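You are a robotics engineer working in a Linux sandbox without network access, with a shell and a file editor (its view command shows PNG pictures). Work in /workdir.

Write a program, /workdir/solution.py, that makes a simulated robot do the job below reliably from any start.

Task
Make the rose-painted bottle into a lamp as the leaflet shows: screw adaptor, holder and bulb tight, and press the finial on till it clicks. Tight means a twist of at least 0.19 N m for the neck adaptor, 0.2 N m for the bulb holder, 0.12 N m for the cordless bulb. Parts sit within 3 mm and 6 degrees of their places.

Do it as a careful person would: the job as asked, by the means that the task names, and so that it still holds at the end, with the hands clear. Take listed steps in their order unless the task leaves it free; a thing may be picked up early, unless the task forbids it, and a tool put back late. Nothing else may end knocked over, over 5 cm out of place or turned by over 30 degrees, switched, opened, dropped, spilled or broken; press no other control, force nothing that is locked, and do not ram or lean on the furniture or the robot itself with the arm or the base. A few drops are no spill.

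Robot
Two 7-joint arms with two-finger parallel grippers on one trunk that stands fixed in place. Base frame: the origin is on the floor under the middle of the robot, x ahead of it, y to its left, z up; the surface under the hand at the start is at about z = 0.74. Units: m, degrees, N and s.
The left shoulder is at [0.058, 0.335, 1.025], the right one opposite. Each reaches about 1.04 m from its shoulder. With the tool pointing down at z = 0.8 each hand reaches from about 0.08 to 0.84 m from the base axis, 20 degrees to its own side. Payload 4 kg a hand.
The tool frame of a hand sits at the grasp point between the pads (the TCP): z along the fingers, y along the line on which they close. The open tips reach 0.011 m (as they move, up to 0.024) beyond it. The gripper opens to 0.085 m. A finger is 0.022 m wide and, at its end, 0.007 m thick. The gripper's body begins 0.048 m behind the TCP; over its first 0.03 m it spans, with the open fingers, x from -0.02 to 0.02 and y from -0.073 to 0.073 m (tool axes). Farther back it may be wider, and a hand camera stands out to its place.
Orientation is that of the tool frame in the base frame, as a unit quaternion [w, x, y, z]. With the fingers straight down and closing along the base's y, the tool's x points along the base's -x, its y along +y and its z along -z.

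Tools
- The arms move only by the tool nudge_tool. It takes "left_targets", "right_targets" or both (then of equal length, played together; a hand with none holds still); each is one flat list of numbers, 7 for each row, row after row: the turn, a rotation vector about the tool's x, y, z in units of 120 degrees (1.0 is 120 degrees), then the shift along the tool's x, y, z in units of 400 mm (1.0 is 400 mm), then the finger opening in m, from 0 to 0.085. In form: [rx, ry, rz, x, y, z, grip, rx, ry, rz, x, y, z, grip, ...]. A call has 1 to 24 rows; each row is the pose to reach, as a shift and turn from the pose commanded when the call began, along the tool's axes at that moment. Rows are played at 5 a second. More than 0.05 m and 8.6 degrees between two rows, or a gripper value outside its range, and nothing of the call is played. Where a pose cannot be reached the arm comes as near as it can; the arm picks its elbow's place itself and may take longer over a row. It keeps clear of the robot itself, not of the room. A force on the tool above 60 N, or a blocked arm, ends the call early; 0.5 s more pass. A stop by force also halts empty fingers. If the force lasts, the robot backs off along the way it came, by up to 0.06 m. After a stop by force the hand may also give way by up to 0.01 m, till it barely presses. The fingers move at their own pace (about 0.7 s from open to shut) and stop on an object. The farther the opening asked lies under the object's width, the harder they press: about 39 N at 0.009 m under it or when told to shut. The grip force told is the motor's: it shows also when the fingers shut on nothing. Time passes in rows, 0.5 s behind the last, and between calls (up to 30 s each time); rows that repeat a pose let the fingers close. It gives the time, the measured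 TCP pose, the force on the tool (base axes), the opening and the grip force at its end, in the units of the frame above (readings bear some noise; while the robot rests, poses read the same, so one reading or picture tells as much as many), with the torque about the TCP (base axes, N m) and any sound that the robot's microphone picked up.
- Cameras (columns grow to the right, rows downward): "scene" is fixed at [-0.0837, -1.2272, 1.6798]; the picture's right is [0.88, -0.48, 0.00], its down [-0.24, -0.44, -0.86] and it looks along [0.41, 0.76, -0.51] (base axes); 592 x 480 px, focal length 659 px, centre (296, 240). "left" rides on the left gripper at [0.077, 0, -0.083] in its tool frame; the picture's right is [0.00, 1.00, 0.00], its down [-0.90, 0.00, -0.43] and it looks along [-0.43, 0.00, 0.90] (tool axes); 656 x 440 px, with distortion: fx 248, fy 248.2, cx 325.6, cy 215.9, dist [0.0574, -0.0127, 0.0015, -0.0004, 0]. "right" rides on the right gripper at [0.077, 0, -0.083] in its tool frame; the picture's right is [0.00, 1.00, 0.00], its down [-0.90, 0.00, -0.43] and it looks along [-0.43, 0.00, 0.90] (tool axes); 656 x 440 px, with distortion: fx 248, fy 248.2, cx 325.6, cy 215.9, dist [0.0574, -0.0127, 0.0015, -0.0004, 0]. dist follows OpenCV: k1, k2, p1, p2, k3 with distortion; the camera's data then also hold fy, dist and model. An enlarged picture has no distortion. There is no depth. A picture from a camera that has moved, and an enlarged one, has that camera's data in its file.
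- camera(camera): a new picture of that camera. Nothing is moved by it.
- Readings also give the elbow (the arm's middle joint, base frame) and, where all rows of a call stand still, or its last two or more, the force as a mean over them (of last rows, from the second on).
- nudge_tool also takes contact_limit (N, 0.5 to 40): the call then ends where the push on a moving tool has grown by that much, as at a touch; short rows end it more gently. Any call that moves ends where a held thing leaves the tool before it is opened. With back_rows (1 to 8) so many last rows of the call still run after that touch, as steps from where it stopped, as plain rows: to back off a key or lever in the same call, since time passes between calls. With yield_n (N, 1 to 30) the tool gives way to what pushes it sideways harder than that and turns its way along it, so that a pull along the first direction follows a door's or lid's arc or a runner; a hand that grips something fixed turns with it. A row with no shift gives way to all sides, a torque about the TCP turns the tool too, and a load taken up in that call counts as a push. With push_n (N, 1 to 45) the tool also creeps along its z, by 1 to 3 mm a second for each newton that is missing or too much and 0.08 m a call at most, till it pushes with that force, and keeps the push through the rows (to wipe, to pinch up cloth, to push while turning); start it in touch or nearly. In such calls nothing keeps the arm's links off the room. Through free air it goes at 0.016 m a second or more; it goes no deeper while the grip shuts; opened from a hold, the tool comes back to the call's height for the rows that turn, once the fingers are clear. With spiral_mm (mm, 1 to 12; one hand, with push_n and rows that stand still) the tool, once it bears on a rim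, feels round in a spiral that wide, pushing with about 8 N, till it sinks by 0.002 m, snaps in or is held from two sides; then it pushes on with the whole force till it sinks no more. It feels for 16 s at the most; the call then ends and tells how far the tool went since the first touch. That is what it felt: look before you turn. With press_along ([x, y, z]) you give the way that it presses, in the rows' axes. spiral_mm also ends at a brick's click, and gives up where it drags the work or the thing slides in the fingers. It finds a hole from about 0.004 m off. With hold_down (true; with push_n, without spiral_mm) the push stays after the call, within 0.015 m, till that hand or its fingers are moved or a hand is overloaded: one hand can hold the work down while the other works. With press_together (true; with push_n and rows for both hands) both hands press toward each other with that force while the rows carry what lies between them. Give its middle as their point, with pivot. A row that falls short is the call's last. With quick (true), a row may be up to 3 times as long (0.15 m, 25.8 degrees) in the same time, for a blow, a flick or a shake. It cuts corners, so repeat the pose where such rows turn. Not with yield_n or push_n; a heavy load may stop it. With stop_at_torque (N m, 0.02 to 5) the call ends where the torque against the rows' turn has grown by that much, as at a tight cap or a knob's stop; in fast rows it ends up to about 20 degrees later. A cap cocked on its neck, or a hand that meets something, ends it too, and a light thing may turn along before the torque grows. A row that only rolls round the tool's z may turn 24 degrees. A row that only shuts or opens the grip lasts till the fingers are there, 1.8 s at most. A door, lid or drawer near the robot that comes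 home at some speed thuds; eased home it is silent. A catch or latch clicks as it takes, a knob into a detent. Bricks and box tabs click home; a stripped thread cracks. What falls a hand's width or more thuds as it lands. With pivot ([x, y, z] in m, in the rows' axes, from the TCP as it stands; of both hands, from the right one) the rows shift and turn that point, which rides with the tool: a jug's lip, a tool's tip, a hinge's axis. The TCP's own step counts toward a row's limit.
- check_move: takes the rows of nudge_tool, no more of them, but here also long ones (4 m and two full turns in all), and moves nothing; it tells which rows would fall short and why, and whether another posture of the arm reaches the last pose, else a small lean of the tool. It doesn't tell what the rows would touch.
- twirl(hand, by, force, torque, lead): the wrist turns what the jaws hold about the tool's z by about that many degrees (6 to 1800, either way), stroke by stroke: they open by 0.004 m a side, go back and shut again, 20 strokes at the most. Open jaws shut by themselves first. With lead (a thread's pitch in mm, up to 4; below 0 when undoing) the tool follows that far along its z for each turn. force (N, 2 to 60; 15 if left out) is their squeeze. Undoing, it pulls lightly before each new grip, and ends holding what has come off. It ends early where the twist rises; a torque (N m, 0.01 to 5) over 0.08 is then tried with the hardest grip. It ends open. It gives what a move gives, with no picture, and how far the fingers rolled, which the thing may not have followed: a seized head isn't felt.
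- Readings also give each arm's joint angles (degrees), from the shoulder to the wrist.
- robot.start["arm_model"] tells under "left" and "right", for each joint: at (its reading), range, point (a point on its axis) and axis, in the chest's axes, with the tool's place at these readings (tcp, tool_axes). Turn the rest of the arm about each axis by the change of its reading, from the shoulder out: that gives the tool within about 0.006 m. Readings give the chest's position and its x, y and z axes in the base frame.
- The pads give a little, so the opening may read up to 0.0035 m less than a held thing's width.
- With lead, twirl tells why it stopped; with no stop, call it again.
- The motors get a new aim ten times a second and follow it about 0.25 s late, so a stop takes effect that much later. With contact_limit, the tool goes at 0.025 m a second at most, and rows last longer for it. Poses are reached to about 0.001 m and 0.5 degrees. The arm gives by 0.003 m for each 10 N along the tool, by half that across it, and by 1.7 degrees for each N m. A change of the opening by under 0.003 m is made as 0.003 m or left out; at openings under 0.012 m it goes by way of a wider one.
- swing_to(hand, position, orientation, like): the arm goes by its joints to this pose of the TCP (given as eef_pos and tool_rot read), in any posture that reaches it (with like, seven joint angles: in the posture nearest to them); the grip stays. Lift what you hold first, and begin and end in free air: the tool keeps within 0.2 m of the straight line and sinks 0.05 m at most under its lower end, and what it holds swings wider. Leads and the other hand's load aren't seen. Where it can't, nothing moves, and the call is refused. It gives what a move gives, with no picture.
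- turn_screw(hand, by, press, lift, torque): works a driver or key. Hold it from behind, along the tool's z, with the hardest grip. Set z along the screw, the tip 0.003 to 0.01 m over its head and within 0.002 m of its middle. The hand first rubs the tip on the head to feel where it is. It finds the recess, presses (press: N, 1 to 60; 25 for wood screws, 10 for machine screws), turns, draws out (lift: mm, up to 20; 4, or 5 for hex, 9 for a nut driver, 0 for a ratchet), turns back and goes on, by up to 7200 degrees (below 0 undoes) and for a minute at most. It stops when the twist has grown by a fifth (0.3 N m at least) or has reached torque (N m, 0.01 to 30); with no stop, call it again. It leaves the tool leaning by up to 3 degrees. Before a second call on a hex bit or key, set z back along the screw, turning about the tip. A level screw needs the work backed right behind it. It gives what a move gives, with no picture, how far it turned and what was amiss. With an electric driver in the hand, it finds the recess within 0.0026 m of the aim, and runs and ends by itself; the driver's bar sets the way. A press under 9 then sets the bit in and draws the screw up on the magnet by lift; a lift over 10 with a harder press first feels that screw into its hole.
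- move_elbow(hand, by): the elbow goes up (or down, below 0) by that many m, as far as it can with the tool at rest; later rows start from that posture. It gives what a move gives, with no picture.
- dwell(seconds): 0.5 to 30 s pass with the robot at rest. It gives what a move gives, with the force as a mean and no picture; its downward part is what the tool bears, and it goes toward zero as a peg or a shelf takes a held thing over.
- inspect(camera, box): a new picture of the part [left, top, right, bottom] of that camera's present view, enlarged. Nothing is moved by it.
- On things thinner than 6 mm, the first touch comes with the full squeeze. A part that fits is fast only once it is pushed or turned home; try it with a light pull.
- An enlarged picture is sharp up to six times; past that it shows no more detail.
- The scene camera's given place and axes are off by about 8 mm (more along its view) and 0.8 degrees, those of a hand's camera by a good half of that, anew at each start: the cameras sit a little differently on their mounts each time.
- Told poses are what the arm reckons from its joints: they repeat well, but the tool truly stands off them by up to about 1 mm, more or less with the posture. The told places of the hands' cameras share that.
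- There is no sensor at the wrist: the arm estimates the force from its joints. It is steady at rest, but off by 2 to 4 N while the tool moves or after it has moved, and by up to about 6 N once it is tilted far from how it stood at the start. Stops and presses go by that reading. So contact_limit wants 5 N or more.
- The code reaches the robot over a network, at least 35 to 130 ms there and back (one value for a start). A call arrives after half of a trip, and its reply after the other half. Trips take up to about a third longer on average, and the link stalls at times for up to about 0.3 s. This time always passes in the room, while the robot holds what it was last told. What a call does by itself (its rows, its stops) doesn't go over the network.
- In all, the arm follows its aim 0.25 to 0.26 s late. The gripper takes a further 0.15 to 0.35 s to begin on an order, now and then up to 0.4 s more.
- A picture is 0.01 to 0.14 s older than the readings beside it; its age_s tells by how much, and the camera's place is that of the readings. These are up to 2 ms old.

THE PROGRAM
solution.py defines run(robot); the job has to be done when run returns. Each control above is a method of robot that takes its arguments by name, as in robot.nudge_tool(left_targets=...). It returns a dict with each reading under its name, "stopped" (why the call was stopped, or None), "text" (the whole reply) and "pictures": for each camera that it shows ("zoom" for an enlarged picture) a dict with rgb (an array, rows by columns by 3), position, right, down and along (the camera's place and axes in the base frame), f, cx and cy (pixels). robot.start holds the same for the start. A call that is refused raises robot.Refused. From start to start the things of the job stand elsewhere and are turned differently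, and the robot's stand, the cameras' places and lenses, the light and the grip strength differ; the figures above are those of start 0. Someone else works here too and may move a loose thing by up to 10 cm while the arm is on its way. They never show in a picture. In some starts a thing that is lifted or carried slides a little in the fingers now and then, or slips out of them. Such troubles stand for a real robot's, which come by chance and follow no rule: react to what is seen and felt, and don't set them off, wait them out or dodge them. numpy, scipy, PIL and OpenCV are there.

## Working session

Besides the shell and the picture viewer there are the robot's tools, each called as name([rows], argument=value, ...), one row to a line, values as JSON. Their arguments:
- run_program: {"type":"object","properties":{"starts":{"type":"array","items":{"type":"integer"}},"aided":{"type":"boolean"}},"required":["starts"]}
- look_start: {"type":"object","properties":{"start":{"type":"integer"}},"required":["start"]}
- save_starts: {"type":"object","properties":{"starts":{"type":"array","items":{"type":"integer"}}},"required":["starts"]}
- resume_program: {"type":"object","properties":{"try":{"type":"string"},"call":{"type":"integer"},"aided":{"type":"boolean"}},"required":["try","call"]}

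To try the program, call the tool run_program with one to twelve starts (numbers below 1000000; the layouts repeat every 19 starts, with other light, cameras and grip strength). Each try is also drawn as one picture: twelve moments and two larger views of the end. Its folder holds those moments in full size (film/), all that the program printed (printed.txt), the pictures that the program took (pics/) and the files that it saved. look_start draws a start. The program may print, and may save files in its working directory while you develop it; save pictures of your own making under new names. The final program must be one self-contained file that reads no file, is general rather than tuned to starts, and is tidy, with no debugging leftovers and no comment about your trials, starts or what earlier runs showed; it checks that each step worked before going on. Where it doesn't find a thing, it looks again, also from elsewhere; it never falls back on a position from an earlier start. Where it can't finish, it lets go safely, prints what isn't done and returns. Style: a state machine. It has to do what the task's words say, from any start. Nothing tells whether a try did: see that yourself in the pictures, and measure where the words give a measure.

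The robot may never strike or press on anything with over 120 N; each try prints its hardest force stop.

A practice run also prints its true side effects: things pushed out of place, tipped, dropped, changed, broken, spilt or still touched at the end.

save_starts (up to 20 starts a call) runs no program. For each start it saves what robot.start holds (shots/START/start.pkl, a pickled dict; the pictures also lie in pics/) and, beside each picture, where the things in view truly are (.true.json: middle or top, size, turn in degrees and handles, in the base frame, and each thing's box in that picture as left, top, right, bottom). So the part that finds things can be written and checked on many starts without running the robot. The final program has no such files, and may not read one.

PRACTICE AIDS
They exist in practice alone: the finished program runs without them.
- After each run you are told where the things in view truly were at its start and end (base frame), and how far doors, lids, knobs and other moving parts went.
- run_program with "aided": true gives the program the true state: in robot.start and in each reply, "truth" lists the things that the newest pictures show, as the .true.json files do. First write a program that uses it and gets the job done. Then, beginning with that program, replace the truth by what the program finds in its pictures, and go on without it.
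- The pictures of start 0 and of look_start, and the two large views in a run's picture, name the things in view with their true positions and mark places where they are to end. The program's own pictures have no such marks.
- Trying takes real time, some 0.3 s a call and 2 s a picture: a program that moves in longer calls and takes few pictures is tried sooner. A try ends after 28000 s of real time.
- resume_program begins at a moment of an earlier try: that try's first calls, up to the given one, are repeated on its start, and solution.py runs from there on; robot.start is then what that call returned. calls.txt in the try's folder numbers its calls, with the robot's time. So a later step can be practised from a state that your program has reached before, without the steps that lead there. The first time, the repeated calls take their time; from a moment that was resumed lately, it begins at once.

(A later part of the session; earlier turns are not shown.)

View /workdir/runs/002_start0/pics/001_zoom.png

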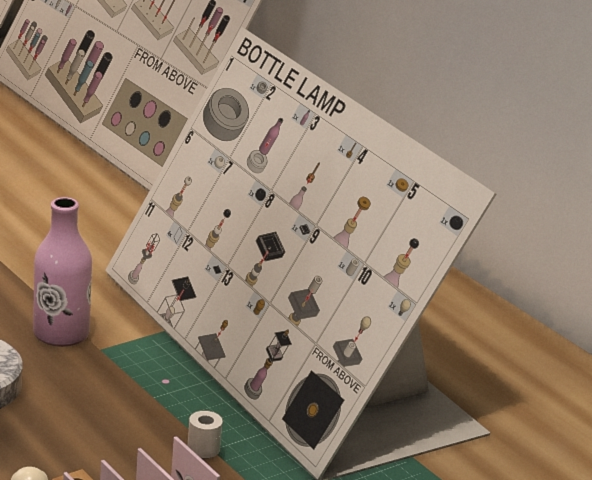

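View /workdir/runs/002_start0/pics/005_zoom.png

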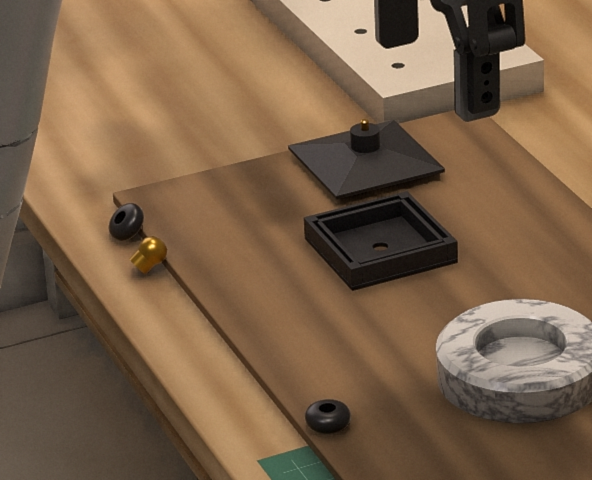

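View /workdir/runs/002_start0/pics/006_zoom.png

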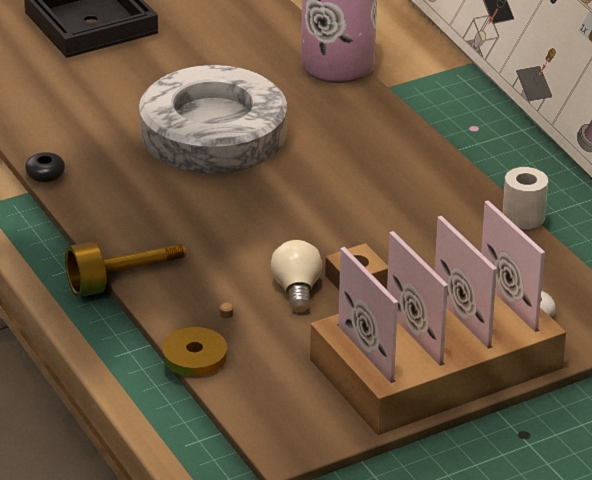

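View /workdir/runs/002_start0/pics/008_zoom.png

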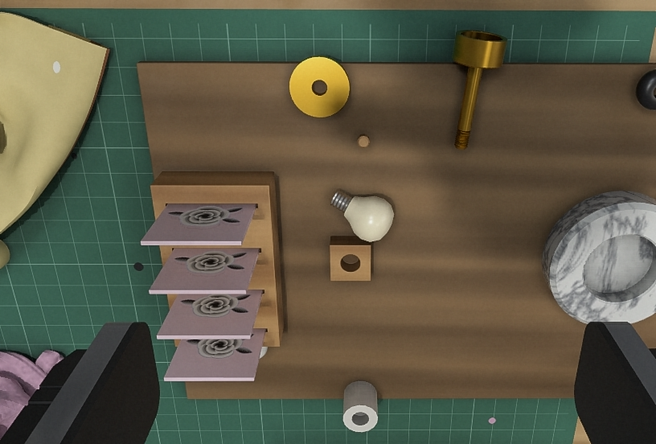

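View /workdir/runs/002_start0/pics/009_zoom.png

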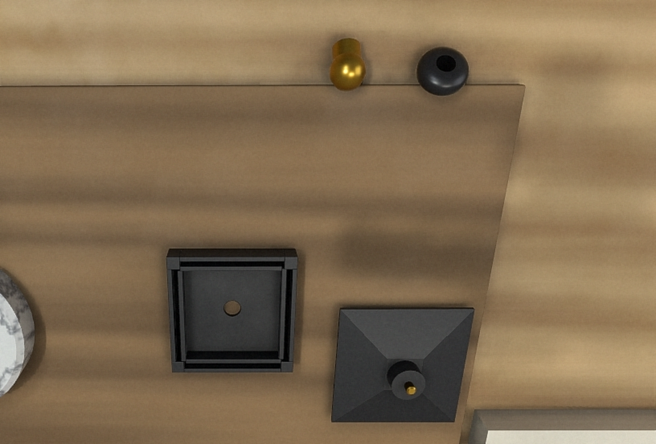

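```bash
cd /workdir; cat > /tmp/t.py <<'EOF'
import pickle, json
for s in range(19):
    st = pickle.load(open(f'shots/{s}/start.pkl','rb'))
    seen={}
    for cam in ['scene','left','right']:
        for t in json.load(open(f'shots/{s}/pics/000_{cam}.true.json'))['things']:
            seen[(t['name'],tuple(t['centre']))]=t
    print('== start',s, st['left_eef_pos'], st['right_eef_pos'], st['chest position'], st['chest axes'][0])
    for k,t in seen.items():
        print('   %-14s'%t['name'], t['centre'], t['size'], t['yaw'], t['tilt'], t['foot_top_z'], {k:v for k,v in t.items() if k not in('name','centre','size','yaw','tilt','foot_top_z','box')} or '')
EOF
python3 /tmp/t.py | head -400
```

```text
== start 0 [0.4877, 0.24, 1.0502] [0.4325, -0.1563, 1.1023] [-0.0001, -0.0001, 1.025] [1.0, 0.0, 0.0]
   lamp foot      [0.585, 0.045, 0.763] [0.11, 0.11, 0.028] -90.0 0 [0.749, 0.777] 
   lamp bottle    [0.716, 0.084, 0.824] [0.058, 0.058, 0.15] 62.0 0 [0.749, 0.899] 
   brass dish     [0.45, -0.186, 0.753] [0.042, 0.042, 0.009] 21.0 0 [0.749, 0.758] 
   wooden bead    [0.451, 0.053, 0.755] [0.029, 0.029, 0.013] 43.0 0 [0.749, 0.762] 
   wooden bead    [0.67, -0.251, 0.755] [0.029, 0.029, 0.013] -93.0 0 [0.749, 0.762] 
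   wooden bead    [0.428, 0.355, 0.751] [0.029, 0.029, 0.013] -107.0 41 [0.734, 0.769] 
   shade base     [0.573, 0.235, 0.758] [0.082, 0.082, 0.018] -90.0 0 [0.749, 0.767] 
   shade panel    [0.531, -0.265, 0.796] [0.064, 0.003, 0.088] -90.0 0 [0.752, 0.84] 
   shade panel    [0.567, -0.265, 0.796] [0.064, 0.003, 0.088] -90.0 0 [0.752, 0.84] 
   shade panel    [0.603, -0.265, 0.796] [0.064, 0.003, 0.088] -90.0 0 [0.752, 0.84] 
   shade panel    [0.639, -0.265, 0.796] [0.064, 0.003, 0.088] -90.0 0 [0.752, 0.84] 
   shade roof     [0.615, 0.35, 0.769] [0.088, 0.088, 0.041] -90.0 0 [0.749, 0.79] 
   neck adaptor   [0.455, -0.079, 0.756] [0.035, 0.035, 0.08] -92.0 93 [0.729, 0.783] 
   bulb holder    [0.727, -0.157, 0.766] [0.03, 0.03, 0.034] 51.0 0 [0.749, 0.783] 
   cordless bulb  [0.543, -0.157, 0.762] [0.035, 0.035, 0.05] -142.0 72 [0.735, 0.789] 
   finial         [0.425, 0.3, 0.754] [0.02, 0.02, 0.025] 179.0 52 [0.738, 0.77] 
== start 1 [0.5283, 0.127, 1.0149] [0.4801, -0.2563, 1.0759] [-0.0001, 0.0, 1.025] [1.0, 0.0, 0.0]
   lamp foot      [0.436, -0.058, 0.763] [0.11, 0.11, 0.028] 81.0 0 [0.749, 0.777] 
   lamp bottle    [0.615, 0.251, 0.824] [0.058, 0.058, 0.15] -33.0 0 [0.749, 0.899] 
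   brass dish     [0.591, -0.343, 0.753] [0.042, 0.042, 0.009] -116.0 0 [0.749, 0.758] 
   wooden bead    [0.356, 0.17, 0.755] [0.029, 0.029, 0.013] -144.0 0 [0.749, 0.762] 
   wooden bead    [0.539, -0.268, 0.755] [0.029, 0.029, 0.013] 15.0 0 [0.749, 0.762] 
   wooden bead    [0.319, -0.043, 0.747] [0.029, 0.029, 0.013] 47.0 0 [0.74, 0.753] 
   shade base     [0.549, 0.138, 0.758] [0.082, 0.082, 0.018] 109.0 0 [0.749, 0.767] 
   shade panel    [0.431, -0.365, 0.796] [0.064, 0.003, 0.088] -90.0 0 [0.752, 0.84] 
   shade panel    [0.467, -0.365, 0.796] [0.064, 0.003, 0.088] -90.0 0 [0.752, 0.84] 
   shade panel    [0.503, -0.365, 0.796] [0.064, 0.003, 0.088] -90.0 0 [0.752, 0.84] 
   shade panel    [0.539, -0.365, 0.796] [0.064, 0.003, 0.088] -90.0 0 [0.752, 0.84] 
   shade roof     [0.422, 0.282, 0.769] [0.088, 0.088, 0.041] 36.0 0 [0.749, 0.79] 
   neck adaptor   [0.352, -0.268, 0.756] [0.035, 0.035, 0.08] -101.0 93 [0.73, 0.782] 
   bulb holder    [0.587, -0.118, 0.766] [0.03, 0.03, 0.034] 81.0 0 [0.749, 0.783] 
   cordless bulb  [0.52, -0.501, 0.753] [0.035, 0.035, 0.05] 68.0 72 [0.726, 0.78] 
   finial         [0.458, 0.043, 0.759] [0.02, 0.02, 0.025] 135.0 90 [0.746, 0.772] 
== start 2 [0.4046, 0.2184, 1.101] [0.5377, -0.0805, 0.9964] [0.0001, -0.0001, 1.0247] [1.0, 0.0, 0.0]
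   lamp foot      [0.375, 0.054, 0.763] [0.11, 0.11, 0.028] 88.0 0 [0.749, 0.777] 
   lamp bottle    [0.61, 0.288, 0.824] [0.058, 0.058, 0.15] -154.0 0 [0.749, 0.899] 
   brass dish     [0.578, -0.082, 0.753] [0.042, 0.042, 0.009] 12.0 0 [0.749, 0.758] 
   wooden bead    [0.348, 0.242, 0.755] [0.029, 0.029, 0.013] 16.0 0 [0.749, 0.762] 
   wooden bead    [0.485, -0.003, 0.755] [0.029, 0.029, 0.013] 118.0 0 [0.749, 0.762] 
   wooden bead    [0.426, 0.419, 0.755] [0.029, 0.029, 0.013] 133.0 0 [0.749, 0.762] 
   shade base     [0.343, 0.429, 0.758] [0.082, 0.082, 0.018] 83.0 0 [0.749, 0.767] 
   shade panel    [0.431, -0.215, 0.796] [0.064, 0.003, 0.088] -90.0 0 [0.752, 0.84] 
   shade panel    [0.467, -0.215, 0.796] [0.064, 0.003, 0.088] -90.0 0 [0.752, 0.84] 
   shade panel    [0.503, -0.215, 0.796] [0.064, 0.003, 0.088] -90.0 0 [0.752, 0.84] 
   shade panel    [0.539, -0.215, 0.796] [0.064, 0.003, 0.088] -90.0 0 [0.752, 0.84] 
   shade roof     [0.445, 0.231, 0.769] [0.088, 0.088, 0.041] 103.0 0 [0.749, 0.79] 
   neck adaptor   [0.614, -0.17, 0.76] [0.035, 0.035, 0.08] 32.0 104 [0.733, 0.787] 
   bulb holder    [0.387, -0.207, 0.766] [0.03, 0.03, 0.034] -96.0 0 [0.749, 0.783] 
   cordless bulb  [0.382, -0.145, 0.762] [0.035, 0.035, 0.05] 18.0 72 [0.735, 0.789] 
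   finial         [0.323, 0.166, 0.75] [0.02, 0.02, 0.025] 110.0 90 [0.74, 0.76] 
== start 3 [0.54, 0.3179, 1.002] [0.514, -0.1776, 1.0071] [-0.0001, 0.0001, 1.0248] [1.0, 0.0004, 0.0]
   lamp foot      [0.485, 0.045, 0.763] [0.11, 0.11, 0.028] -90.0 0 [0.749, 0.777] 
   lamp bottle    [0.6, 0.084, 0.824] [0.058, 0.058, 0.15] -68.0 0 [0.749, 0.899] 
   brass dish     [0.552, -0.101, 0.753] [0.042, 0.042, 0.009] 144.0 0 [0.749, 0.758] 
   wooden bead    [0.316, 0.098, 0.747] [0.029, 0.029, 0.013] 80.0 0 [0.74, 0.753] 
   wooden bead    [0.363, -0.004, 0.755] [0.029, 0.029, 0.013] -31.0 0 [0.749, 0.762] 
   wooden bead    [0.402, 0.104, 0.755] [0.029, 0.029, 0.013] 178.0 0 [0.749, 0.762] 
   shade base     [0.54, 0.197, 0.758] [0.082, 0.082, 0.018] -78.0 0 [0.749, 0.767] 
   shade panel    [0.431, -0.265, 0.796] [0.064, 0.003, 0.088] -90.0 0 [0.752, 0.84] 
   shade panel    [0.467, -0.265, 0.796] [0.064, 0.003, 0.088] -90.0 0 [0.752, 0.84] 
   shade panel    [0.503, -0.265, 0.796] [0.064, 0.003, 0.088] -90.0 0 [0.752, 0.84] 
   shade panel    [0.539, -0.265, 0.796] [0.064, 0.003, 0.088] -90.0 0 [0.752, 0.84] 
   shade roof     [0.515, 0.35, 0.769] [0.088, 0.088, 0.041] -90.0 0 [0.749, 0.79] 
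   neck adaptor   [0.346, -0.227, 0.762] [0.035, 0.035, 0.08] -173.0 101 [0.73, 0.793] 
   bulb holder    [0.574, -0.025, 0.766] [0.03, 0.03, 0.034] 177.0 0 [0.749, 0.783] 
   cordless bulb  [0.602, -0.285, 0.762] [0.035, 0.035, 0.05] -146.0 72 [0.735, 0.789] 
   finial         [0.385, 0.299, 0.759] [0.02, 0.02, 0.025] 67.0 90 [0.747, 0.77] 
== start 4 [0.5505, 0.3685, 1.0053] [0.4337, -0.1524, 1.0778] [-0.0, -0.0, 1.0248] [1.0, 0.0004, 0.0]
   lamp foot      [0.528, 0.041, 0.763] [0.11, 0.11, 0.028] -32.0 0 [0.749, 0.777] 
   lamp bottle    [0.615, 0.199, 0.824] [0.058, 0.058, 0.15] 74.0 0 [0.749, 0.899] 
   brass dish     [0.628, -0.279, 0.753] [0.042, 0.042, 0.009] -4.0 0 [0.749, 0.758] 
   wooden bead    [0.332, 0.247, 0.752] [0.029, 0.029, 0.013] -51.0 40 [0.734, 0.77] 
   wooden bead    [0.645, -0.012, 0.752] [0.029, 0.029, 0.013] 158.0 45 [0.735, 0.769] 
   wooden bead    [0.353, 0.304, 0.755] [0.029, 0.029, 0.013] 68.0 0 [0.749, 0.762] 
   shade base     [0.354, 0.14, 0.758] [0.082, 0.082, 0.018] 149.0 0 [0.749, 0.767] 
   shade panel    [0.435, -0.265, 0.796] [0.064, 0.003, 0.088] -90.0 0 [0.752, 0.84] 
   shade panel    [0.471, -0.265, 0.796] [0.064, 0.003, 0.088] -90.0 0 [0.752, 0.84] 
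   shade panel    [0.507, -0.265, 0.796] [0.064, 0.003, 0.088] -90.0 0 [0.752, 0.84] 
   shade panel    [0.543, -0.265, 0.796] [0.064, 0.003, 0.088] -90.0 0 [0.752, 0.84] 
   shade roof     [0.519, 0.35, 0.769] [0.088, 0.088, 0.041] -90.0 0 [0.749, 0.79] 
   neck adaptor   [0.425, -0.167, 0.762] [0.035, 0.035, 0.08] 159.0 101 [0.73, 0.793] 
   bulb holder    [0.573, -0.132, 0.766] [0.03, 0.03, 0.034] 32.0 0 [0.749, 0.783] 
   cordless bulb  [0.356, -0.2, 0.762] [0.035, 0.035, 0.05] -71.0 72 [0.735, 0.789] 
   finial         [0.383, 0.382, 0.759] [0.02, 0.02, 0.025] 64.0 90 [0.747, 0.77] 
== start 5 [0.4807, 0.2535, 1.0415] [0.5201, -0.1577, 1.0021] [0.0, 0.0, 1.0247] [1.0, 0.0004, 0.0]
   lamp foot      [0.331, 0.035, 0.763] [0.11, 0.11, 0.028] -41.0 0 [0.749, 0.777] 
   lamp bottle    [0.535, 0.202, 0.824] [0.058, 0.058, 0.15] -81.0 0 [0.749, 0.899] 
   brass dish     [0.575, -0.075, 0.752] [0.042, 0.042, 0.009] 87.0 26 [0.738, 0.765] 
   wooden bead    [0.373, 0.292, 0.755] [0.029, 0.029, 0.013] 5.0 0 [0.749, 0.762] 
   wooden bead    [0.559, -0.194, 0.755] [0.029, 0.029, 0.013] -70.0 0 [0.749, 0.762] 
   wooden bead    [0.323, 0.369, 0.755] [0.029, 0.029, 0.013] 116.0 0 [0.749, 0.762] 
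   shade base     [0.421, 0.206, 0.758] [0.082, 0.082, 0.018] 75.0 0 [0.749, 0.767] 
   shade panel    [0.362, -0.27, 0.796] [0.064, 0.003, 0.088] -91.0 0 [0.752, 0.84] 
   shade panel    [0.398, -0.27, 0.796] [0.064, 0.003, 0.088] -91.0 0 [0.752, 0.84] 
   shade panel    [0.434, -0.271, 0.796] [0.064, 0.003, 0.088] -91.0 0 [0.752, 0.84] 
   shade panel    [0.47, -0.272, 0.796] [0.064, 0.003, 0.088] -91.0 0 [0.752, 0.84] 
   shade roof     [0.458, 0.344, 0.769] [0.088, 0.088, 0.041] -91.0 0 [0.749, 0.79] 
   neck adaptor   [0.511, -0.151, 0.762] [0.035, 0.035, 0.08] -86.0 101 [0.73, 0.793] 
   bulb holder    [0.475, -0.05, 0.766] [0.03, 0.03, 0.034] -29.0 0 [0.749, 0.783] 
   cordless bulb  [0.526, -0.314, 0.76] [0.035, 0.035, 0.05] -124.0 66 [0.732, 0.789] 
   finial         [0.483, 0.085, 0.759] [0.02, 0.02, 0.025] -93.0 90 [0.748, 0.771] 
== start 6 [0.5377, 0.323, 0.9993] [0.4396, -0.1347, 1.0829] [-0.0, -0.0001, 1.0248] [1.0, 0.0004, 0.0]
   lamp foot      [0.385, 0.045, 0.763] [0.11, 0.11, 0.028] -90.0 0 [0.749, 0.777] 
   lamp bottle    [0.52, 0.057, 0.824] [0.058, 0.058, 0.15] -40.0 0 [0.749, 0.899] 
   brass dish     [0.466, -0.18, 0.753] [0.042, 0.042, 0.009] 120.0 0 [0.749, 0.758] 
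   wooden bead    [0.387, -0.133, 0.755] [0.029, 0.029, 0.013] -173.0 0 [0.749, 0.762] 
   wooden bead    [0.448, 0.375, 0.755] [0.029, 0.029, 0.013] -161.0 0 [0.749, 0.762] 
   shade base     [0.26, 0.081, 0.758] [0.082, 0.082, 0.018] -78.0 0 [0.749, 0.767] 
   shade panel    [0.331, -0.265, 0.796] [0.064, 0.003, 0.088] -90.0 0 [0.752, 0.84] 
   shade panel    [0.367, -0.265, 0.796] [0.064, 0.003, 0.088] -90.0 0 [0.752, 0.84] 
   shade panel    [0.403, -0.265, 0.796] [0.064, 0.003, 0.088] -90.0 0 [0.752, 0.84] 
   shade panel    [0.439, -0.265, 0.796] [0.064, 0.003, 0.088] -90.0 0 [0.752, 0.84] 
   shade roof     [0.38, 0.283, 0.769] [0.088, 0.088, 0.041] 150.0 0 [0.749, 0.79] 
   neck adaptor   [0.542, -0.063, 0.758] [0.035, 0.035, 0.08] 44.0 109 [0.725, 0.79] 
   bulb holder    [0.27, -0.213, 0.766] [0.03, 0.03, 0.034] -55.0 0 [0.749, 0.783] 
   cordless bulb  [0.31, -0.117, 0.762] [0.035, 0.035, 0.05] 58.0 72 [0.735, 0.789] 
   finial         [0.397, 0.175, 0.759] [0.02, 0.02, 0.025] 72.0 90 [0.747, 0.77] 
   drying rack    [0.53, 0.565, 0.754] [0.3, 0.14, 0.028] -90.0 0 [0.74, 0.768] 
== start 7 [0.491, 0.2329, 1.0699] [0.5142, -0.1769, 1.0261] [-0.0, -0.0, 1.0247] [1.0, 0.0, 0.0]
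   lamp foot      [0.384, 0.044, 0.763] [0.11, 0.11, 0.028] -90.0 0 [0.749, 0.777] 
   lamp bottle    [0.52, 0.076, 0.824] [0.058, 0.058, 0.15] -46.0 0 [0.749, 0.899] 
   brass dish     [0.532, -0.187, 0.753] [0.042, 0.042, 0.009] -52.0 0 [0.749, 0.758] 
   wooden bead    [0.286, 0.118, 0.755] [0.029, 0.029, 0.013] -42.0 0 [0.749, 0.762] 
   wooden bead    [0.396, -0.083, 0.755] [0.029, 0.029, 0.013] 139.0 0 [0.749, 0.762] 
   wooden bead    [0.28, 0.187, 0.755] [0.029, 0.029, 0.013] -170.0 0 [0.749, 0.762] 
   shade base     [0.245, 0.342, 0.758] [0.082, 0.082, 0.018] 59.0 0 [0.749, 0.767] 
   shade panel    [0.332, -0.267, 0.796] [0.064, 0.003, 0.088] -90.0 0 [0.752, 0.84] 
   shade panel    [0.368, -0.266, 0.796] [0.064, 0.003, 0.088] -90.0 0 [0.752, 0.84] 
   shade panel    [0.404, -0.266, 0.796] [0.064, 0.003, 0.088] -90.0 0 [0.752, 0.84] 
   shade panel    [0.44, -0.266, 0.796] [0.064, 0.003, 0.088] -90.0 0 [0.752, 0.84] 
   shade roof     [0.412, 0.349, 0.769] [0.088, 0.088, 0.041] -90.0 0 [0.749, 0.79] 
   neck adaptor   [0.549, -0.267, 0.752] [0.035, 0.035, 0.08] -6.0 101 [0.72, 0.785] 
   bulb holder    [0.28, -0.26, 0.766] [0.03, 0.03, 0.034] 62.0 0 [0.749, 0.783] 
   cordless bulb  [0.44, -0.133, 0.762] [0.035, 0.035, 0.05] 46.0 72 [0.735, 0.789] 
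   finial         [0.437, 0.271, 0.759] [0.02, 0.02, 0.025] -133.0 90 [0.749, 0.769] 
== start 8 [0.4829, 0.2504, 1.0733] [0.474, -0.266, 1.0867] [0.0002, -0.0002, 1.025] [1.0, 0.0004, 0.0]
   lamp foot      [0.591, -0.026, 0.763] [0.11, 0.11, 0.028] -107.0 0 [0.749, 0.777] 
   lamp bottle    [0.757, 0.045, 0.824] [0.058, 0.058, 0.15] -49.0 0 [0.749, 0.899] 
   brass dish     [0.796, -0.166, 0.75] [0.042, 0.042, 0.009] 20.0 22 [0.736, 0.764] 
   wooden bead    [0.551, 0.274, 0.755] [0.029, 0.029, 0.013] -66.0 0 [0.749, 0.762] 
   wooden bead    [0.753, -0.255, 0.755] [0.029, 0.029, 0.013] 178.0 0 [0.749, 0.762] 
   wooden bead    [0.55, 0.22, 0.755] [0.029, 0.029, 0.013] -104.0 0 [0.749, 0.762] 
   shade base     [0.616, 0.146, 0.758] [0.082, 0.082, 0.018] 2.0 0 [0.749, 0.767] 
   shade panel    [0.581, -0.315, 0.796] [0.064, 0.003, 0.088] -90.0 0 [0.752, 0.84] 
   shade panel    [0.617, -0.315, 0.796] [0.064, 0.003, 0.088] -90.0 0 [0.752, 0.84] 
   shade panel    [0.653, -0.315, 0.796] [0.064, 0.003, 0.088] -90.0 0 [0.752, 0.84] 
   shade panel    [0.689, -0.315, 0.796] [0.064, 0.003, 0.088] -90.0 0 [0.752, 0.84] 
   shade roof     [0.665, 0.3, 0.769] [0.088, 0.088, 0.041] -90.0 0 [0.749, 0.79] 
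   neck adaptor   [0.54, -0.182, 0.762] [0.035, 0.035, 0.08] -97.0 101 [0.731, 0.792] 
   bulb holder    [0.599, -0.163, 0.766] [0.03, 0.03, 0.034] 116.0 0 [0.749, 0.783] 
   cordless bulb  [0.731, -0.379, 0.753] [0.035, 0.035, 0.05] -173.0 72 [0.726, 0.78] 
   finial         [0.467, 0.065, 0.75] [0.02, 0.02, 0.025] 157.0 90 [0.74, 0.76] 
== start 9 [0.4598, 0.2898, 1.0436] [0.5203, -0.1553, 1.0299] [0.0, -0.0001, 1.0249] [1.0, 0.0004, 0.0]
   lamp foot      [0.63, 0.034, 0.763] [0.11, 0.11, 0.028] 77.0 0 [0.749, 0.777] 
   lamp bottle    [0.79, 0.258, 0.769] [0.058, 0.058, 0.15] -89.0 90 [0.734, 0.804] 
   brass dish     [0.65, -0.223, 0.753] [0.042, 0.042, 0.009] 68.0 0 [0.749, 0.758] 
   wooden bead    [0.593, 0.133, 0.755] [0.029, 0.029, 0.013] -40.0 0 [0.749, 0.762] 
   wooden bead    [0.391, -0.243, 0.755] [0.029, 0.029, 0.013] 140.0 0 [0.749, 0.762] 
   wooden bead    [0.412, 0.063, 0.755] [0.029, 0.029, 0.013] -40.0 0 [0.749, 0.762] 
   shade base     [0.432, 0.384, 0.758] [0.082, 0.082, 0.018] -83.0 0 [0.749, 0.767] 
   shade panel    [0.481, -0.265, 0.796] [0.064, 0.003, 0.088] -90.0 0 [0.752, 0.84] 
   shade panel    [0.517, -0.265, 0.796] [0.064, 0.003, 0.088] -90.0 0 [0.752, 0.84] 
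   shade panel    [0.553, -0.265, 0.796] [0.064, 0.003, 0.088] -90.0 0 [0.752, 0.84] 
   shade panel    [0.589, -0.265, 0.796] [0.064, 0.003, 0.088] -90.0 0 [0.752, 0.84] 
   shade roof     [0.565, 0.35, 0.769] [0.088, 0.088, 0.041] -90.0 0 [0.749, 0.79] 
   neck adaptor   [0.436, -0.066, 0.762] [0.035, 0.035, 0.08] 73.0 101 [0.736, 0.787] 
   bulb holder    [0.459, -0.19, 0.766] [0.03, 0.03, 0.034] -95.0 0 [0.749, 0.783] 
   cordless bulb  [0.502, -0.105, 0.762] [0.035, 0.035, 0.05] 112.0 72 [0.735, 0.789] 
   finial         [0.444, 0.203, 0.759] [0.02, 0.02, 0.025] 33.0 90 [0.748, 0.771] 
== start 10 [0.5042, 0.3198, 0.9945] [0.5193, -0.1614, 1.0302] [-0.0002, -0.0001, 1.0248] [1.0, 0.0, 0.0]
   lamp foot      [0.458, 0.015, 0.763] [0.11, 0.11, 0.028] -4.0 0 [0.749, 0.777] 
   lamp bottle    [0.598, 0.08, 0.824] [0.058, 0.058, 0.15] 4.0 0 [0.749, 0.899] 
   brass dish     [0.572, -0.194, 0.753] [0.042, 0.042, 0.009] -80.0 0 [0.749, 0.758] 
   wooden bead    [0.484, 0.142, 0.755] [0.029, 0.029, 0.013] 119.0 0 [0.749, 0.762] 
   wooden bead    [0.34, -0.231, 0.755] [0.029, 0.029, 0.013] -55.0 0 [0.749, 0.762] 
   wooden bead    [0.315, 0.164, 0.747] [0.029, 0.029, 0.013] 3.0 0 [0.74, 0.753] 
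   shade base     [0.473, 0.235, 0.758] [0.082, 0.082, 0.018] -90.0 0 [0.749, 0.767] 
   shade panel    [0.431, -0.265, 0.796] [0.064, 0.003, 0.088] -90.0 0 [0.752, 0.84] 
   shade panel    [0.467, -0.265, 0.796] [0.064, 0.003, 0.088] -90.0 0 [0.752, 0.84] 
   shade panel    [0.503, -0.265, 0.796] [0.064, 0.003, 0.088] -90.0 0 [0.752, 0.84] 
   shade panel    [0.539, -0.265, 0.796] [0.064, 0.003, 0.088] -90.0 0 [0.752, 0.84] 
   shade roof     [0.515, 0.35, 0.769] [0.088, 0.088, 0.041] -90.0 0 [0.749, 0.79] 
   neck adaptor   [0.628, -0.082, 0.756] [0.035, 0.035, 0.08] -66.0 93 [0.729, 0.783] 
   bulb holder    [0.546, -0.12, 0.766] [0.03, 0.03, 0.034] -135.0 0 [0.749, 0.783] 
   cordless bulb  [0.393, -0.175, 0.762] [0.035, 0.035, 0.05] 135.0 72 [0.735, 0.789] 
   finial         [0.416, 0.382, 0.759] [0.02, 0.02, 0.025] 15.0 90 [0.746, 0.772] 
== start 11 [0.5159, 0.3569, 1.0426] [0.4479, -0.1046, 1.0548] [0.0001, -0.0001, 1.0246] [1.0, 0.0, 0.0]
   lamp foot      [0.487, 0.094, 0.763] [0.11, 0.11, 0.028] 116.0 0 [0.749, 0.777] 
   lamp bottle    [0.517, 0.284, 0.824] [0.058, 0.058, 0.15] -81.0 0 [0.749, 0.899] 
   brass dish     [0.438, -0.021, 0.753] [0.042, 0.042, 0.009] 34.0 0 [0.749, 0.758] 
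   wooden bead    [0.349, 0.266, 0.755] [0.029, 0.029, 0.013] -164.0 0 [0.749, 0.762] 
   wooden bead    [0.486, -0.145, 0.755] [0.029, 0.029, 0.013] 114.0 0 [0.749, 0.762] 
   wooden bead    [0.27, 0.131, 0.747] [0.029, 0.029, 0.013] -21.0 0 [0.74, 0.753] 
   shade base     [0.423, 0.285, 0.758] [0.082, 0.082, 0.018] -90.0 0 [0.749, 0.767] 
   shade panel    [0.381, -0.215, 0.796] [0.064, 0.003, 0.088] -90.0 0 [0.752, 0.84] 
   shade panel    [0.417, -0.215, 0.796] [0.064, 0.003, 0.088] -90.0 0 [0.752, 0.84] 
   shade panel    [0.453, -0.215, 0.796] [0.064, 0.003, 0.088] -90.0 0 [0.752, 0.84] 
   shade panel    [0.489, -0.215, 0.796] [0.064, 0.003, 0.088] -90.0 0 [0.752, 0.84] 
   shade roof     [0.435, 0.414, 0.769] [0.088, 0.088, 0.041] -141.0 0 [0.749, 0.79] 
   neck adaptor   [0.55, -0.214, 0.762] [0.035, 0.035, 0.08] -6.0 101 [0.731, 0.792] 
   bulb holder    [0.536, -0.047, 0.766] [0.03, 0.03, 0.034] -142.0 0 [0.749, 0.783] 
   cordless bulb  [0.375, -0.039, 0.762] [0.035, 0.035, 0.05] 7.0 72 [0.735, 0.789] 
   finial         [0.368, 0.139, 0.759] [0.02, 0.02, 0.025] -39.0 90 [0.747, 0.77] 
== start 12 [0.3759, 0.0151, 1.0162] [0.4912, -0.4812, 1.0521] [0.0001, -0.0001, 1.0248] [1.0, 0.0, 0.0]
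   lamp foot      [0.468, -0.128, 0.763] [0.11, 0.11, 0.028] -73.0 0 [0.749, 0.777] 
   lamp bottle    [0.558, 0.116, 0.824] [0.058, 0.058, 0.15] -85.0 0 [0.749, 0.899] 
   brass dish     [0.534, -0.246, 0.753] [0.042, 0.042, 0.009] 130.0 0 [0.749, 0.758] 
   wooden bead    [0.334, -0.079, 0.755] [0.029, 0.029, 0.013] 111.0 0 [0.749, 0.762] 
   wooden bead    [0.546, -0.314, 0.755] [0.029, 0.029, 0.013] 137.0 0 [0.749, 0.762] 
   wooden bead    [0.366, 0.237, 0.755] [0.029, 0.029, 0.013] 52.0 0 [0.749, 0.762] 
   shade base     [0.375, 0.084, 0.758] [0.082, 0.082, 0.018] 1.0 0 [0.749, 0.767] 
   shade panel    [0.381, -0.415, 0.796] [0.064, 0.003, 0.088] -90.0 0 [0.752, 0.84] 
   shade panel    [0.417, -0.415, 0.796] [0.064, 0.003, 0.088] -90.0 0 [0.752, 0.84] 
   shade panel    [0.453, -0.415, 0.796] [0.064, 0.003, 0.088] -90.0 0 [0.752, 0.84] 
   shade panel    [0.489, -0.415, 0.796] [0.064, 0.003, 0.088] -90.0 0 [0.752, 0.84] 
   shade roof     [0.465, 0.2, 0.769] [0.088, 0.088, 0.041] -90.0 0 [0.749, 0.79] 
   neck adaptor   [0.593, -0.362, 0.756] [0.035, 0.035, 0.08] 47.0 93 [0.734, 0.778] 
   bulb holder    [0.488, -0.338, 0.766] [0.03, 0.03, 0.034] -21.0 0 [0.749, 0.783] 
   cordless bulb  [0.303, -0.192, 0.762] [0.035, 0.035, 0.05] -34.0 72 [0.735, 0.789] 
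   finial         [0.305, 0.159, 0.759] [0.02, 0.02, 0.025] 1.0 90 [0.747, 0.77] 
== start 13 [0.4721, 0.269, 1.0628] [0.5196, -0.1588, 1.0172] [-0.0, 0.0, 1.0247] [1.0, 0.0004, 0.0]
   lamp foot      [0.545, 0.048, 0.763] [0.11, 0.11, 0.028] 36.0 0 [0.749, 0.777] 
   lamp bottle    [0.686, 0.068, 0.824] [0.058, 0.058, 0.15] -13.0 0 [0.749, 0.899] 
   brass dish     [0.446, -0.224, 0.753] [0.042, 0.042, 0.009] 106.0 0 [0.749, 0.758] 
   wooden bead    [0.428, 0.197, 0.751] [0.029, 0.029, 0.013] 73.0 41 [0.734, 0.769] 
   wooden bead    [0.635, -0.175, 0.755] [0.029, 0.029, 0.013] -135.0 0 [0.749, 0.762] 
   wooden bead    [0.476, 0.258, 0.755] [0.029, 0.029, 0.013] -147.0 0 [0.749, 0.762] 
   shade base     [0.6, 0.22, 0.758] [0.082, 0.082, 0.018] -172.0 0 [0.749, 0.767] 
   shade panel    [0.531, -0.265, 0.796] [0.064, 0.003, 0.088] -90.0 0 [0.752, 0.84] 
   shade panel    [0.567, -0.265, 0.796] [0.064, 0.003, 0.088] -90.0 0 [0.752, 0.84] 
   shade panel    [0.603, -0.265, 0.796] [0.064, 0.003, 0.088] -90.0 0 [0.752, 0.84] 
   shade panel    [0.639, -0.265, 0.796] [0.064, 0.003, 0.088] -90.0 0 [0.752, 0.84] 
   shade roof     [0.557, 0.384, 0.769] [0.088, 0.088, 0.041] 76.0 0 [0.749, 0.79] 
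   neck adaptor   [0.612, -0.395, 0.753] [0.035, 0.035, 0.08] -177.0 101 [0.724, 0.781] 
   bulb holder    [0.628, -0.068, 0.766] [0.03, 0.03, 0.034] -159.0 0 [0.749, 0.783] 
   cordless bulb  [0.69, -0.229, 0.762] [0.035, 0.035, 0.05] -145.0 72 [0.735, 0.789] 
   finial         [0.463, 0.336, 0.759] [0.02, 0.02, 0.025] -24.0 90 [0.747, 0.77] 
== start 14 [0.5351, 0.0918, 0.9991] [0.4767, -0.2614, 1.0441] [-0.0002, -0.0001, 1.0248] [1.0, 0.0004, 0.0]
   lamp foot      [0.336, -0.052, 0.763] [0.11, 0.11, 0.028] 104.0 0 [0.749, 0.777] 
   lamp bottle    [0.569, 0.179, 0.824] [0.058, 0.058, 0.15] 93.0 0 [0.749, 0.899] 
   brass dish     [0.51, -0.25, 0.753] [0.042, 0.042, 0.009] -70.0 0 [0.749, 0.758] 
   wooden bead    [0.543, -0.046, 0.755] [0.029, 0.029, 0.013] 60.0 0 [0.749, 0.762] 
   wooden bead    [0.393, -0.288, 0.755] [0.029, 0.029, 0.013] 165.0 0 [0.749, 0.762] 
   wooden bead    [0.467, 0.03, 0.755] [0.029, 0.029, 0.013] -164.0 0 [0.749, 0.762] 
   shade base     [0.305, 0.289, 0.758] [0.082, 0.082, 0.018] -15.0 0 [0.749, 0.767] 
   shade panel    [0.381, -0.365, 0.796] [0.064, 0.003, 0.088] -90.0 0 [0.752, 0.84] 
   shade panel    [0.417, -0.365, 0.796] [0.064, 0.003, 0.088] -90.0 0 [0.752, 0.84] 
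   shade panel    [0.453, -0.365, 0.796] [0.064, 0.003, 0.088] -90.0 0 [0.752, 0.84] 
   shade panel    [0.489, -0.365, 0.796] [0.064, 0.003, 0.088] -90.0 0 [0.752, 0.84] 
   shade roof     [0.42, 0.277, 0.769] [0.088, 0.088, 0.041] -80.0 0 [0.749, 0.79] 
   neck adaptor   [0.564, -0.357, 0.762] [0.035, 0.035, 0.08] 13.0 101 [0.73, 0.793] 
   bulb holder    [0.456, -0.166, 0.766] [0.03, 0.03, 0.034] -99.0 0 [0.749, 0.783] 
   cordless bulb  [0.314, -0.329, 0.762] [0.035, 0.035, 0.05] 178.0 72 [0.735, 0.789] 
   finial         [0.35, 0.155, 0.759] [0.02, 0.02, 0.025] 29.0 90 [0.748, 0.77] 
== start 15 [0.5222, 0.4864, 1.0473] [0.449, -0.0986, 1.077] [0.0001, -0.0001, 1.0251] [1.0, 0.0004, 0.0]
   lamp foot      [0.267, 0.068, 0.763] [0.11, 0.11, 0.028] -61.0 0 [0.749, 0.777] 
   lamp bottle    [0.508, 0.192, 0.824] [0.058, 0.058, 0.15] 137.0 0 [0.749, 0.899] 
   brass dish     [0.251, -0.097, 0.753] [0.042, 0.042, 0.009] 28.0 0 [0.749, 0.758] 
   wooden bead    [0.277, 0.425, 0.755] [0.029, 0.029, 0.013] 7.0 0 [0.749, 0.762] 
   wooden bead    [0.294, -0.254, 0.755] [0.029, 0.029, 0.013] -31.0 0 [0.749, 0.762] 
   wooden bead    [0.229, 0.371, 0.752] [0.029, 0.029, 0.013] -71.0 46 [0.733, 0.77] 
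   shade base     [0.394, 0.256, 0.758] [0.082, 0.082, 0.018] 26.0 0 [0.749, 0.767] 
   shade panel    [0.331, -0.215, 0.796] [0.064, 0.003, 0.088] -90.0 0 [0.752, 0.84] 
   shade panel    [0.367, -0.215, 0.796] [0.064, 0.003, 0.088] -90.0 0 [0.752, 0.84] 
   shade panel    [0.403, -0.215, 0.796] [0.064, 0.003, 0.088] -90.0 0 [0.752, 0.84] 
   shade panel    [0.439, -0.215, 0.796] [0.064, 0.003, 0.088] -90.0 0 [0.752, 0.84] 
   shade roof     [0.361, 0.404, 0.769] [0.088, 0.088, 0.041] 10.0 0 [0.749, 0.79] 
   neck adaptor   [0.508, -0.022, 0.762] [0.035, 0.035, 0.08] 59.0 101 [0.732, 0.792] 
   bulb holder    [0.508, 0.038, 0.766] [0.03, 0.03, 0.034] 83.0 0 [0.749, 0.783] 
   cordless bulb  [0.44, -0.023, 0.762] [0.035, 0.035, 0.05] -22.0 72 [0.735, 0.789] 
   finial         [0.402, 0.163, 0.759] [0.02, 0.02, 0.025] -180.0 90 [0.747, 0.77] 
== start 16 [0.4086, 0.2108, 1.0967] [0.4484, -0.1041, 1.0982] [0.0002, 0.0, 1.0248] [1.0, 0.0004, 0.0]
   lamp foot      [0.412, 0.032, 0.763] [0.11, 0.11, 0.028] -36.0 0 [0.749, 0.777] 
   lamp bottle    [0.614, 0.118, 0.824] [0.058, 0.058, 0.15] 34.0 0 [0.749, 0.899] 
   brass dish     [0.639, -0.286, 0.752] [0.042, 0.042, 0.009] 16.0 29 [0.736, 0.769] 
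   wooden bead    [0.323, 0.361, 0.75] [0.029, 0.029, 0.013] 130.0 29 [0.735, 0.765] 
   wooden bead    [0.383, -0.26, 0.755] [0.029, 0.029, 0.013] 163.0 0 [0.749, 0.762] 
   wooden bead    [0.38, 0.35, 0.755] [0.029, 0.029, 0.013] 71.0 0 [0.749, 0.762] 
   shade base     [0.473, 0.235, 0.758] [0.082, 0.082, 0.018] -90.0 0 [0.749, 0.767] 
   shade panel    [0.431, -0.265, 0.796] [0.064, 0.003, 0.088] -90.0 0 [0.752, 0.84] 
   shade panel    [0.467, -0.265, 0.796] [0.064, 0.003, 0.088] -90.0 0 [0.752, 0.84] 
   shade panel    [0.503, -0.265, 0.796] [0.064, 0.003, 0.088] -90.0 0 [0.752, 0.84] 
   shade panel    [0.539, -0.265, 0.796] [0.064, 0.003, 0.088] -90.0 0 [0.752, 0.84] 
   shade roof     [0.515, 0.35, 0.769] [0.088, 0.088, 0.041] -90.0 0 [0.749, 0.79] 
   neck adaptor   [0.638, -0.027, 0.758] [0.035, 0.035, 0.08] -12.0 109 [0.722, 0.793] 
   bulb holder    [0.588, -0.101, 0.766] [0.03, 0.03, 0.034] -3.0 0 [0.749, 0.783] 
   cordless bulb  [0.675, -0.168, 0.761] [0.035, 0.035, 0.05] -123.0 110 [0.734, 0.788] 
   finial         [0.477, 0.144, 0.759] [0.02, 0.02, 0.025] -37.0 90 [0.747, 0.77] 
== start 17 [0.4392, 0.1368, 1.1016] [0.4141, -0.2003, 1.0895] [-0.0002, 0.0002, 1.0247] [1.0, 0.0004, 0.0]
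   lamp foot      [0.435, -0.055, 0.763] [0.11, 0.11, 0.028] -90.0 0 [0.749, 0.777] 
   lamp bottle    [0.578, 0.121, 0.824] [0.058, 0.058, 0.15] -25.0 0 [0.749, 0.899] 
   brass dish     [0.581, -0.251, 0.753] [0.042, 0.042, 0.009] 130.0 0 [0.749, 0.758] 
   wooden bead    [0.339, 0.014, 0.755] [0.029, 0.029, 0.013] 63.0 0 [0.749, 0.762] 
   wooden bead    [0.525, -0.364, 0.755] [0.029, 0.029, 0.013] -54.0 0 [0.749, 0.762] 
   wooden bead    [0.342, 0.28, 0.755] [0.029, 0.029, 0.013] -130.0 0 [0.749, 0.762] 
   shade base     [0.44, 0.146, 0.758] [0.082, 0.082, 0.018] -5.0 0 [0.749, 0.767] 
   shade panel    [0.381, -0.365, 0.796] [0.064, 0.003, 0.088] -90.0 0 [0.752, 0.84] 
   shade panel    [0.417, -0.365, 0.796] [0.064, 0.003, 0.088] -90.0 0 [0.752, 0.84] 
   shade panel    [0.453, -0.365, 0.796] [0.064, 0.003, 0.088] -90.0 0 [0.752, 0.84] 
   shade panel    [0.489, -0.365, 0.796] [0.064, 0.003, 0.088] -90.0 0 [0.752, 0.84] 
   shade roof     [0.465, 0.25, 0.769] [0.088, 0.088, 0.041] -90.0 0 [0.749, 0.79] 
   neck adaptor   [0.576, -0.148, 0.756] [0.035, 0.035, 0.08] -63.0 93 [0.73, 0.782] 
   bulb holder    [0.308, -0.118, 0.766] [0.03, 0.03, 0.034] 30.0 0 [0.749, 0.783] 
   cordless bulb  [0.47, -0.156, 0.762] [0.035, 0.035, 0.05] 90.0 72 [0.735, 0.789] 
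   finial         [0.295, 0.132, 0.759] [0.02, 0.02, 0.025] 90.0 90 [0.747, 0.77] 
== start 18 [0.4173, 0.1935, 1.0913] [0.4277, -0.1679, 1.0915] [-0.0002, 0.0001, 1.0248] [1.0, 0.0004, 0.0]
   lamp foot      [0.391, 0.04, 0.763] [0.11, 0.11, 0.028] 150.0 0 [0.749, 0.777] 
   lamp bottle    [0.625, 0.116, 0.824] [0.058, 0.058, 0.15] -49.0 0 [0.749, 0.899] 
   brass dish     [0.46, -0.08, 0.753] [0.042, 0.042, 0.009] -27.0 0 [0.749, 0.758] 
   wooden bead    [0.542, 0.145, 0.755] [0.029, 0.029, 0.013] -54.0 0 [0.749, 0.762] 
   wooden bead    [0.594, -0.033, 0.755] [0.029, 0.029, 0.013] 3.0 0 [0.749, 0.762] 
   wooden bead    [0.44, 0.381, 0.755] [0.029, 0.029, 0.013] -157.0 0 [0.749, 0.762] 
   shade base     [0.445, 0.214, 0.758] [0.082, 0.082, 0.018] -123.0 0 [0.749, 0.767] 
   shade panel    [0.431, -0.265, 0.796] [0.064, 0.003, 0.088] -90.0 0 [0.752, 0.84] 
   shade panel    [0.467, -0.265, 0.796] [0.064, 0.003, 0.088] -90.0 0 [0.752, 0.84] 
   shade panel    [0.503, -0.265, 0.796] [0.064, 0.003, 0.088] -90.0 0 [0.752, 0.84] 
   shade panel    [0.539, -0.265, 0.796] [0.064, 0.003, 0.088] -90.0 0 [0.752, 0.84] 
   shade roof     [0.515, 0.35, 0.769] [0.088, 0.088, 0.041] -90.0 0 [0.749, 0.79] 
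   neck adaptor   [0.6, -0.301, 0.756] [0.035, 0.035, 0.08] -20.0 93 [0.73, 0.782] 
   bulb holder    [0.541, -0.176, 0.766] [0.03, 0.03, 0.034] -28.0 0 [0.749, 0.783] 
   cordless bulb  [0.543, -0.04, 0.762] [0.035, 0.035, 0.05] 118.0 72 [0.735, 0.789] 
   finial         [0.338, 0.374, 0.759] [0.02, 0.02, 0.025] -57.0 90 [0.748, 0.77] 
```

```bash
cd /workdir; mkdir -p view; cat > /tmp/m.py <<'EOF'
import pickle, numpy as np, cv2
ims=[]
for s in range(19):
    st = pickle.load(open(f'shots/{s}/start.pkl','rb'))
    im=st['pictures']['scene']['rgb'].copy()
    cv2.putText(im,str(s),(5,30),0,1,(255,0,0),2)
    ims.append(im)
    print(s, im.shape, {c:(st['pictures'][c]['rgb'].shape, st['pictures'][c]['f']) for c in st['pictures']}, st['pictures']['scene']['position'])
ims.append(np.zeros_like(ims[0]))
for k in range(0,18,6):
    g=np.vstack([np.hstack(ims[k+1:k+4]),np.hstack(ims[k+4:k+7])])
    cv2.imwrite(f'view/scenes{k}.png',g[...,::-1])
EOF
python3 /tmp/m.py
```

```text
0 (480, 592, 3) {'scene': ((480, 592, 3), 659.4), 'right': ((440, 656, 3), 248.0), 'left': ((440, 656, 3), 248.0)} [-0.0837 -1.2272  1.6798]
1 (480, 592, 3) {'scene': ((480, 592, 3), 659.4), 'right': ((440, 656, 3), 248.0), 'left': ((440, 656, 3), 248.0)} [0.1649 0.9794 1.5709]
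2 (480, 592, 3) {'scene': ((480, 592, 3), 659.4), 'right': ((440, 656, 3), 248.0), 'left': ((440, 656, 3), 248.0)} [-0.2934  1.343   1.7262]
3 (480, 592, 3) {'scene': ((480, 592, 3), 622.9), 'right': ((440, 656, 3), 248.0), 'left': ((440, 656, 3), 248.0)} [0.1032 0.5087 1.6535]
4 (480, 592, 3) {'scene': ((480, 592, 3), 598.6), 'right': ((440, 656, 3), 248.0), 'left': ((440, 656, 3), 248.0)} [0.2257 0.6875 1.5401]
5 (480, 592, 3) {'scene': ((480, 592, 3), 606.9), 'right': ((440, 656, 3), 248.0), 'left': ((440, 656, 3), 248.0)} [ 0.2702 -0.725   1.3843]
6 (480, 592, 3) {'scene': ((480, 592, 3), 659.4), 'right': ((440, 656, 3), 248.0), 'left': ((440, 656, 3), 248.0)} [-0.0399 -1.2277  1.8325]
7 (480, 592, 3) {'scene': ((480, 592, 3), 530.5), 'right': ((440, 656, 3), 248.0), 'left': ((440, 656, 3), 248.0)} [0.0866 0.7958 1.3787]
8 (480, 592, 3) {'scene': ((480, 592, 3), 607.2), 'right': ((440, 656, 3), 248.0), 'left': ((440, 656, 3), 248.0)} [ 0.4322 -0.7809  1.3929]
9 (480, 592, 3) {'scene': ((480, 592, 3), 659.4), 'right': ((440, 656, 3), 248.0), 'left': ((440, 656, 3), 248.0)} [ 0.1888 -0.9356  1.5517]
10 (480, 592, 3) {'scene': ((480, 592, 3), 508.6), 'right': ((440, 656, 3), 248.0), 'left': ((440, 656, 3), 248.0)} [0.0729 0.3921 1.6004]
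11 (480, 592, 3) {'scene': ((480, 592, 3), 659.4), 'right': ((440, 656, 3), 248.0), 'left': ((440, 656, 3), 248.0)} [ 0.2165 -0.6249  1.3884]
12 (480, 592, 3) {'scene': ((480, 592, 3), 659.4), 'right': ((440, 656, 3), 248.0), 'left': ((440, 656, 3), 248.0)} [ 0.0879 -0.8121  1.3568]
13 (480, 592, 3) {'scene': ((480, 592, 3), 566.2), 'right': ((440, 656, 3), 248.0), 'left': ((440, 656, 3), 248.0)} [ 0.351  -0.737   1.4753]
14 (480, 592, 3) {'scene': ((480, 592, 3), 478.1), 'right': ((440, 656, 3), 248.0), 'left': ((440, 656, 3), 248.0)} [0.2749 0.7133 1.406 ]
15 (480, 592, 3) {'scene': ((480, 592, 3), 489.3), 'right': ((440, 656, 3), 248.0), 'left': ((440, 656, 3), 248.0)} [-0.0339 -0.3077  1.6493]
16 (480, 592, 3) {'scene': ((480, 592, 3), 659.4), 'right': ((440, 656, 3), 248.0), 'left': ((440, 656, 3), 248.0)} [0.0139 0.8951 1.783 ]
17 (480, 592, 3) {'scene': ((480, 592, 3), 659.4), 'right': ((440, 656, 3), 248.0), 'left': ((440, 656, 3), 248.0)} [ 0.1951 -0.765   1.3703]
18 (480, 592, 3) {'scene': ((480, 592, 3), 527.1), 'right': ((440, 656, 3), 248.0), 'left': ((440, 656, 3), 248.0)} [0.1508 0.7258 1.4206]
```

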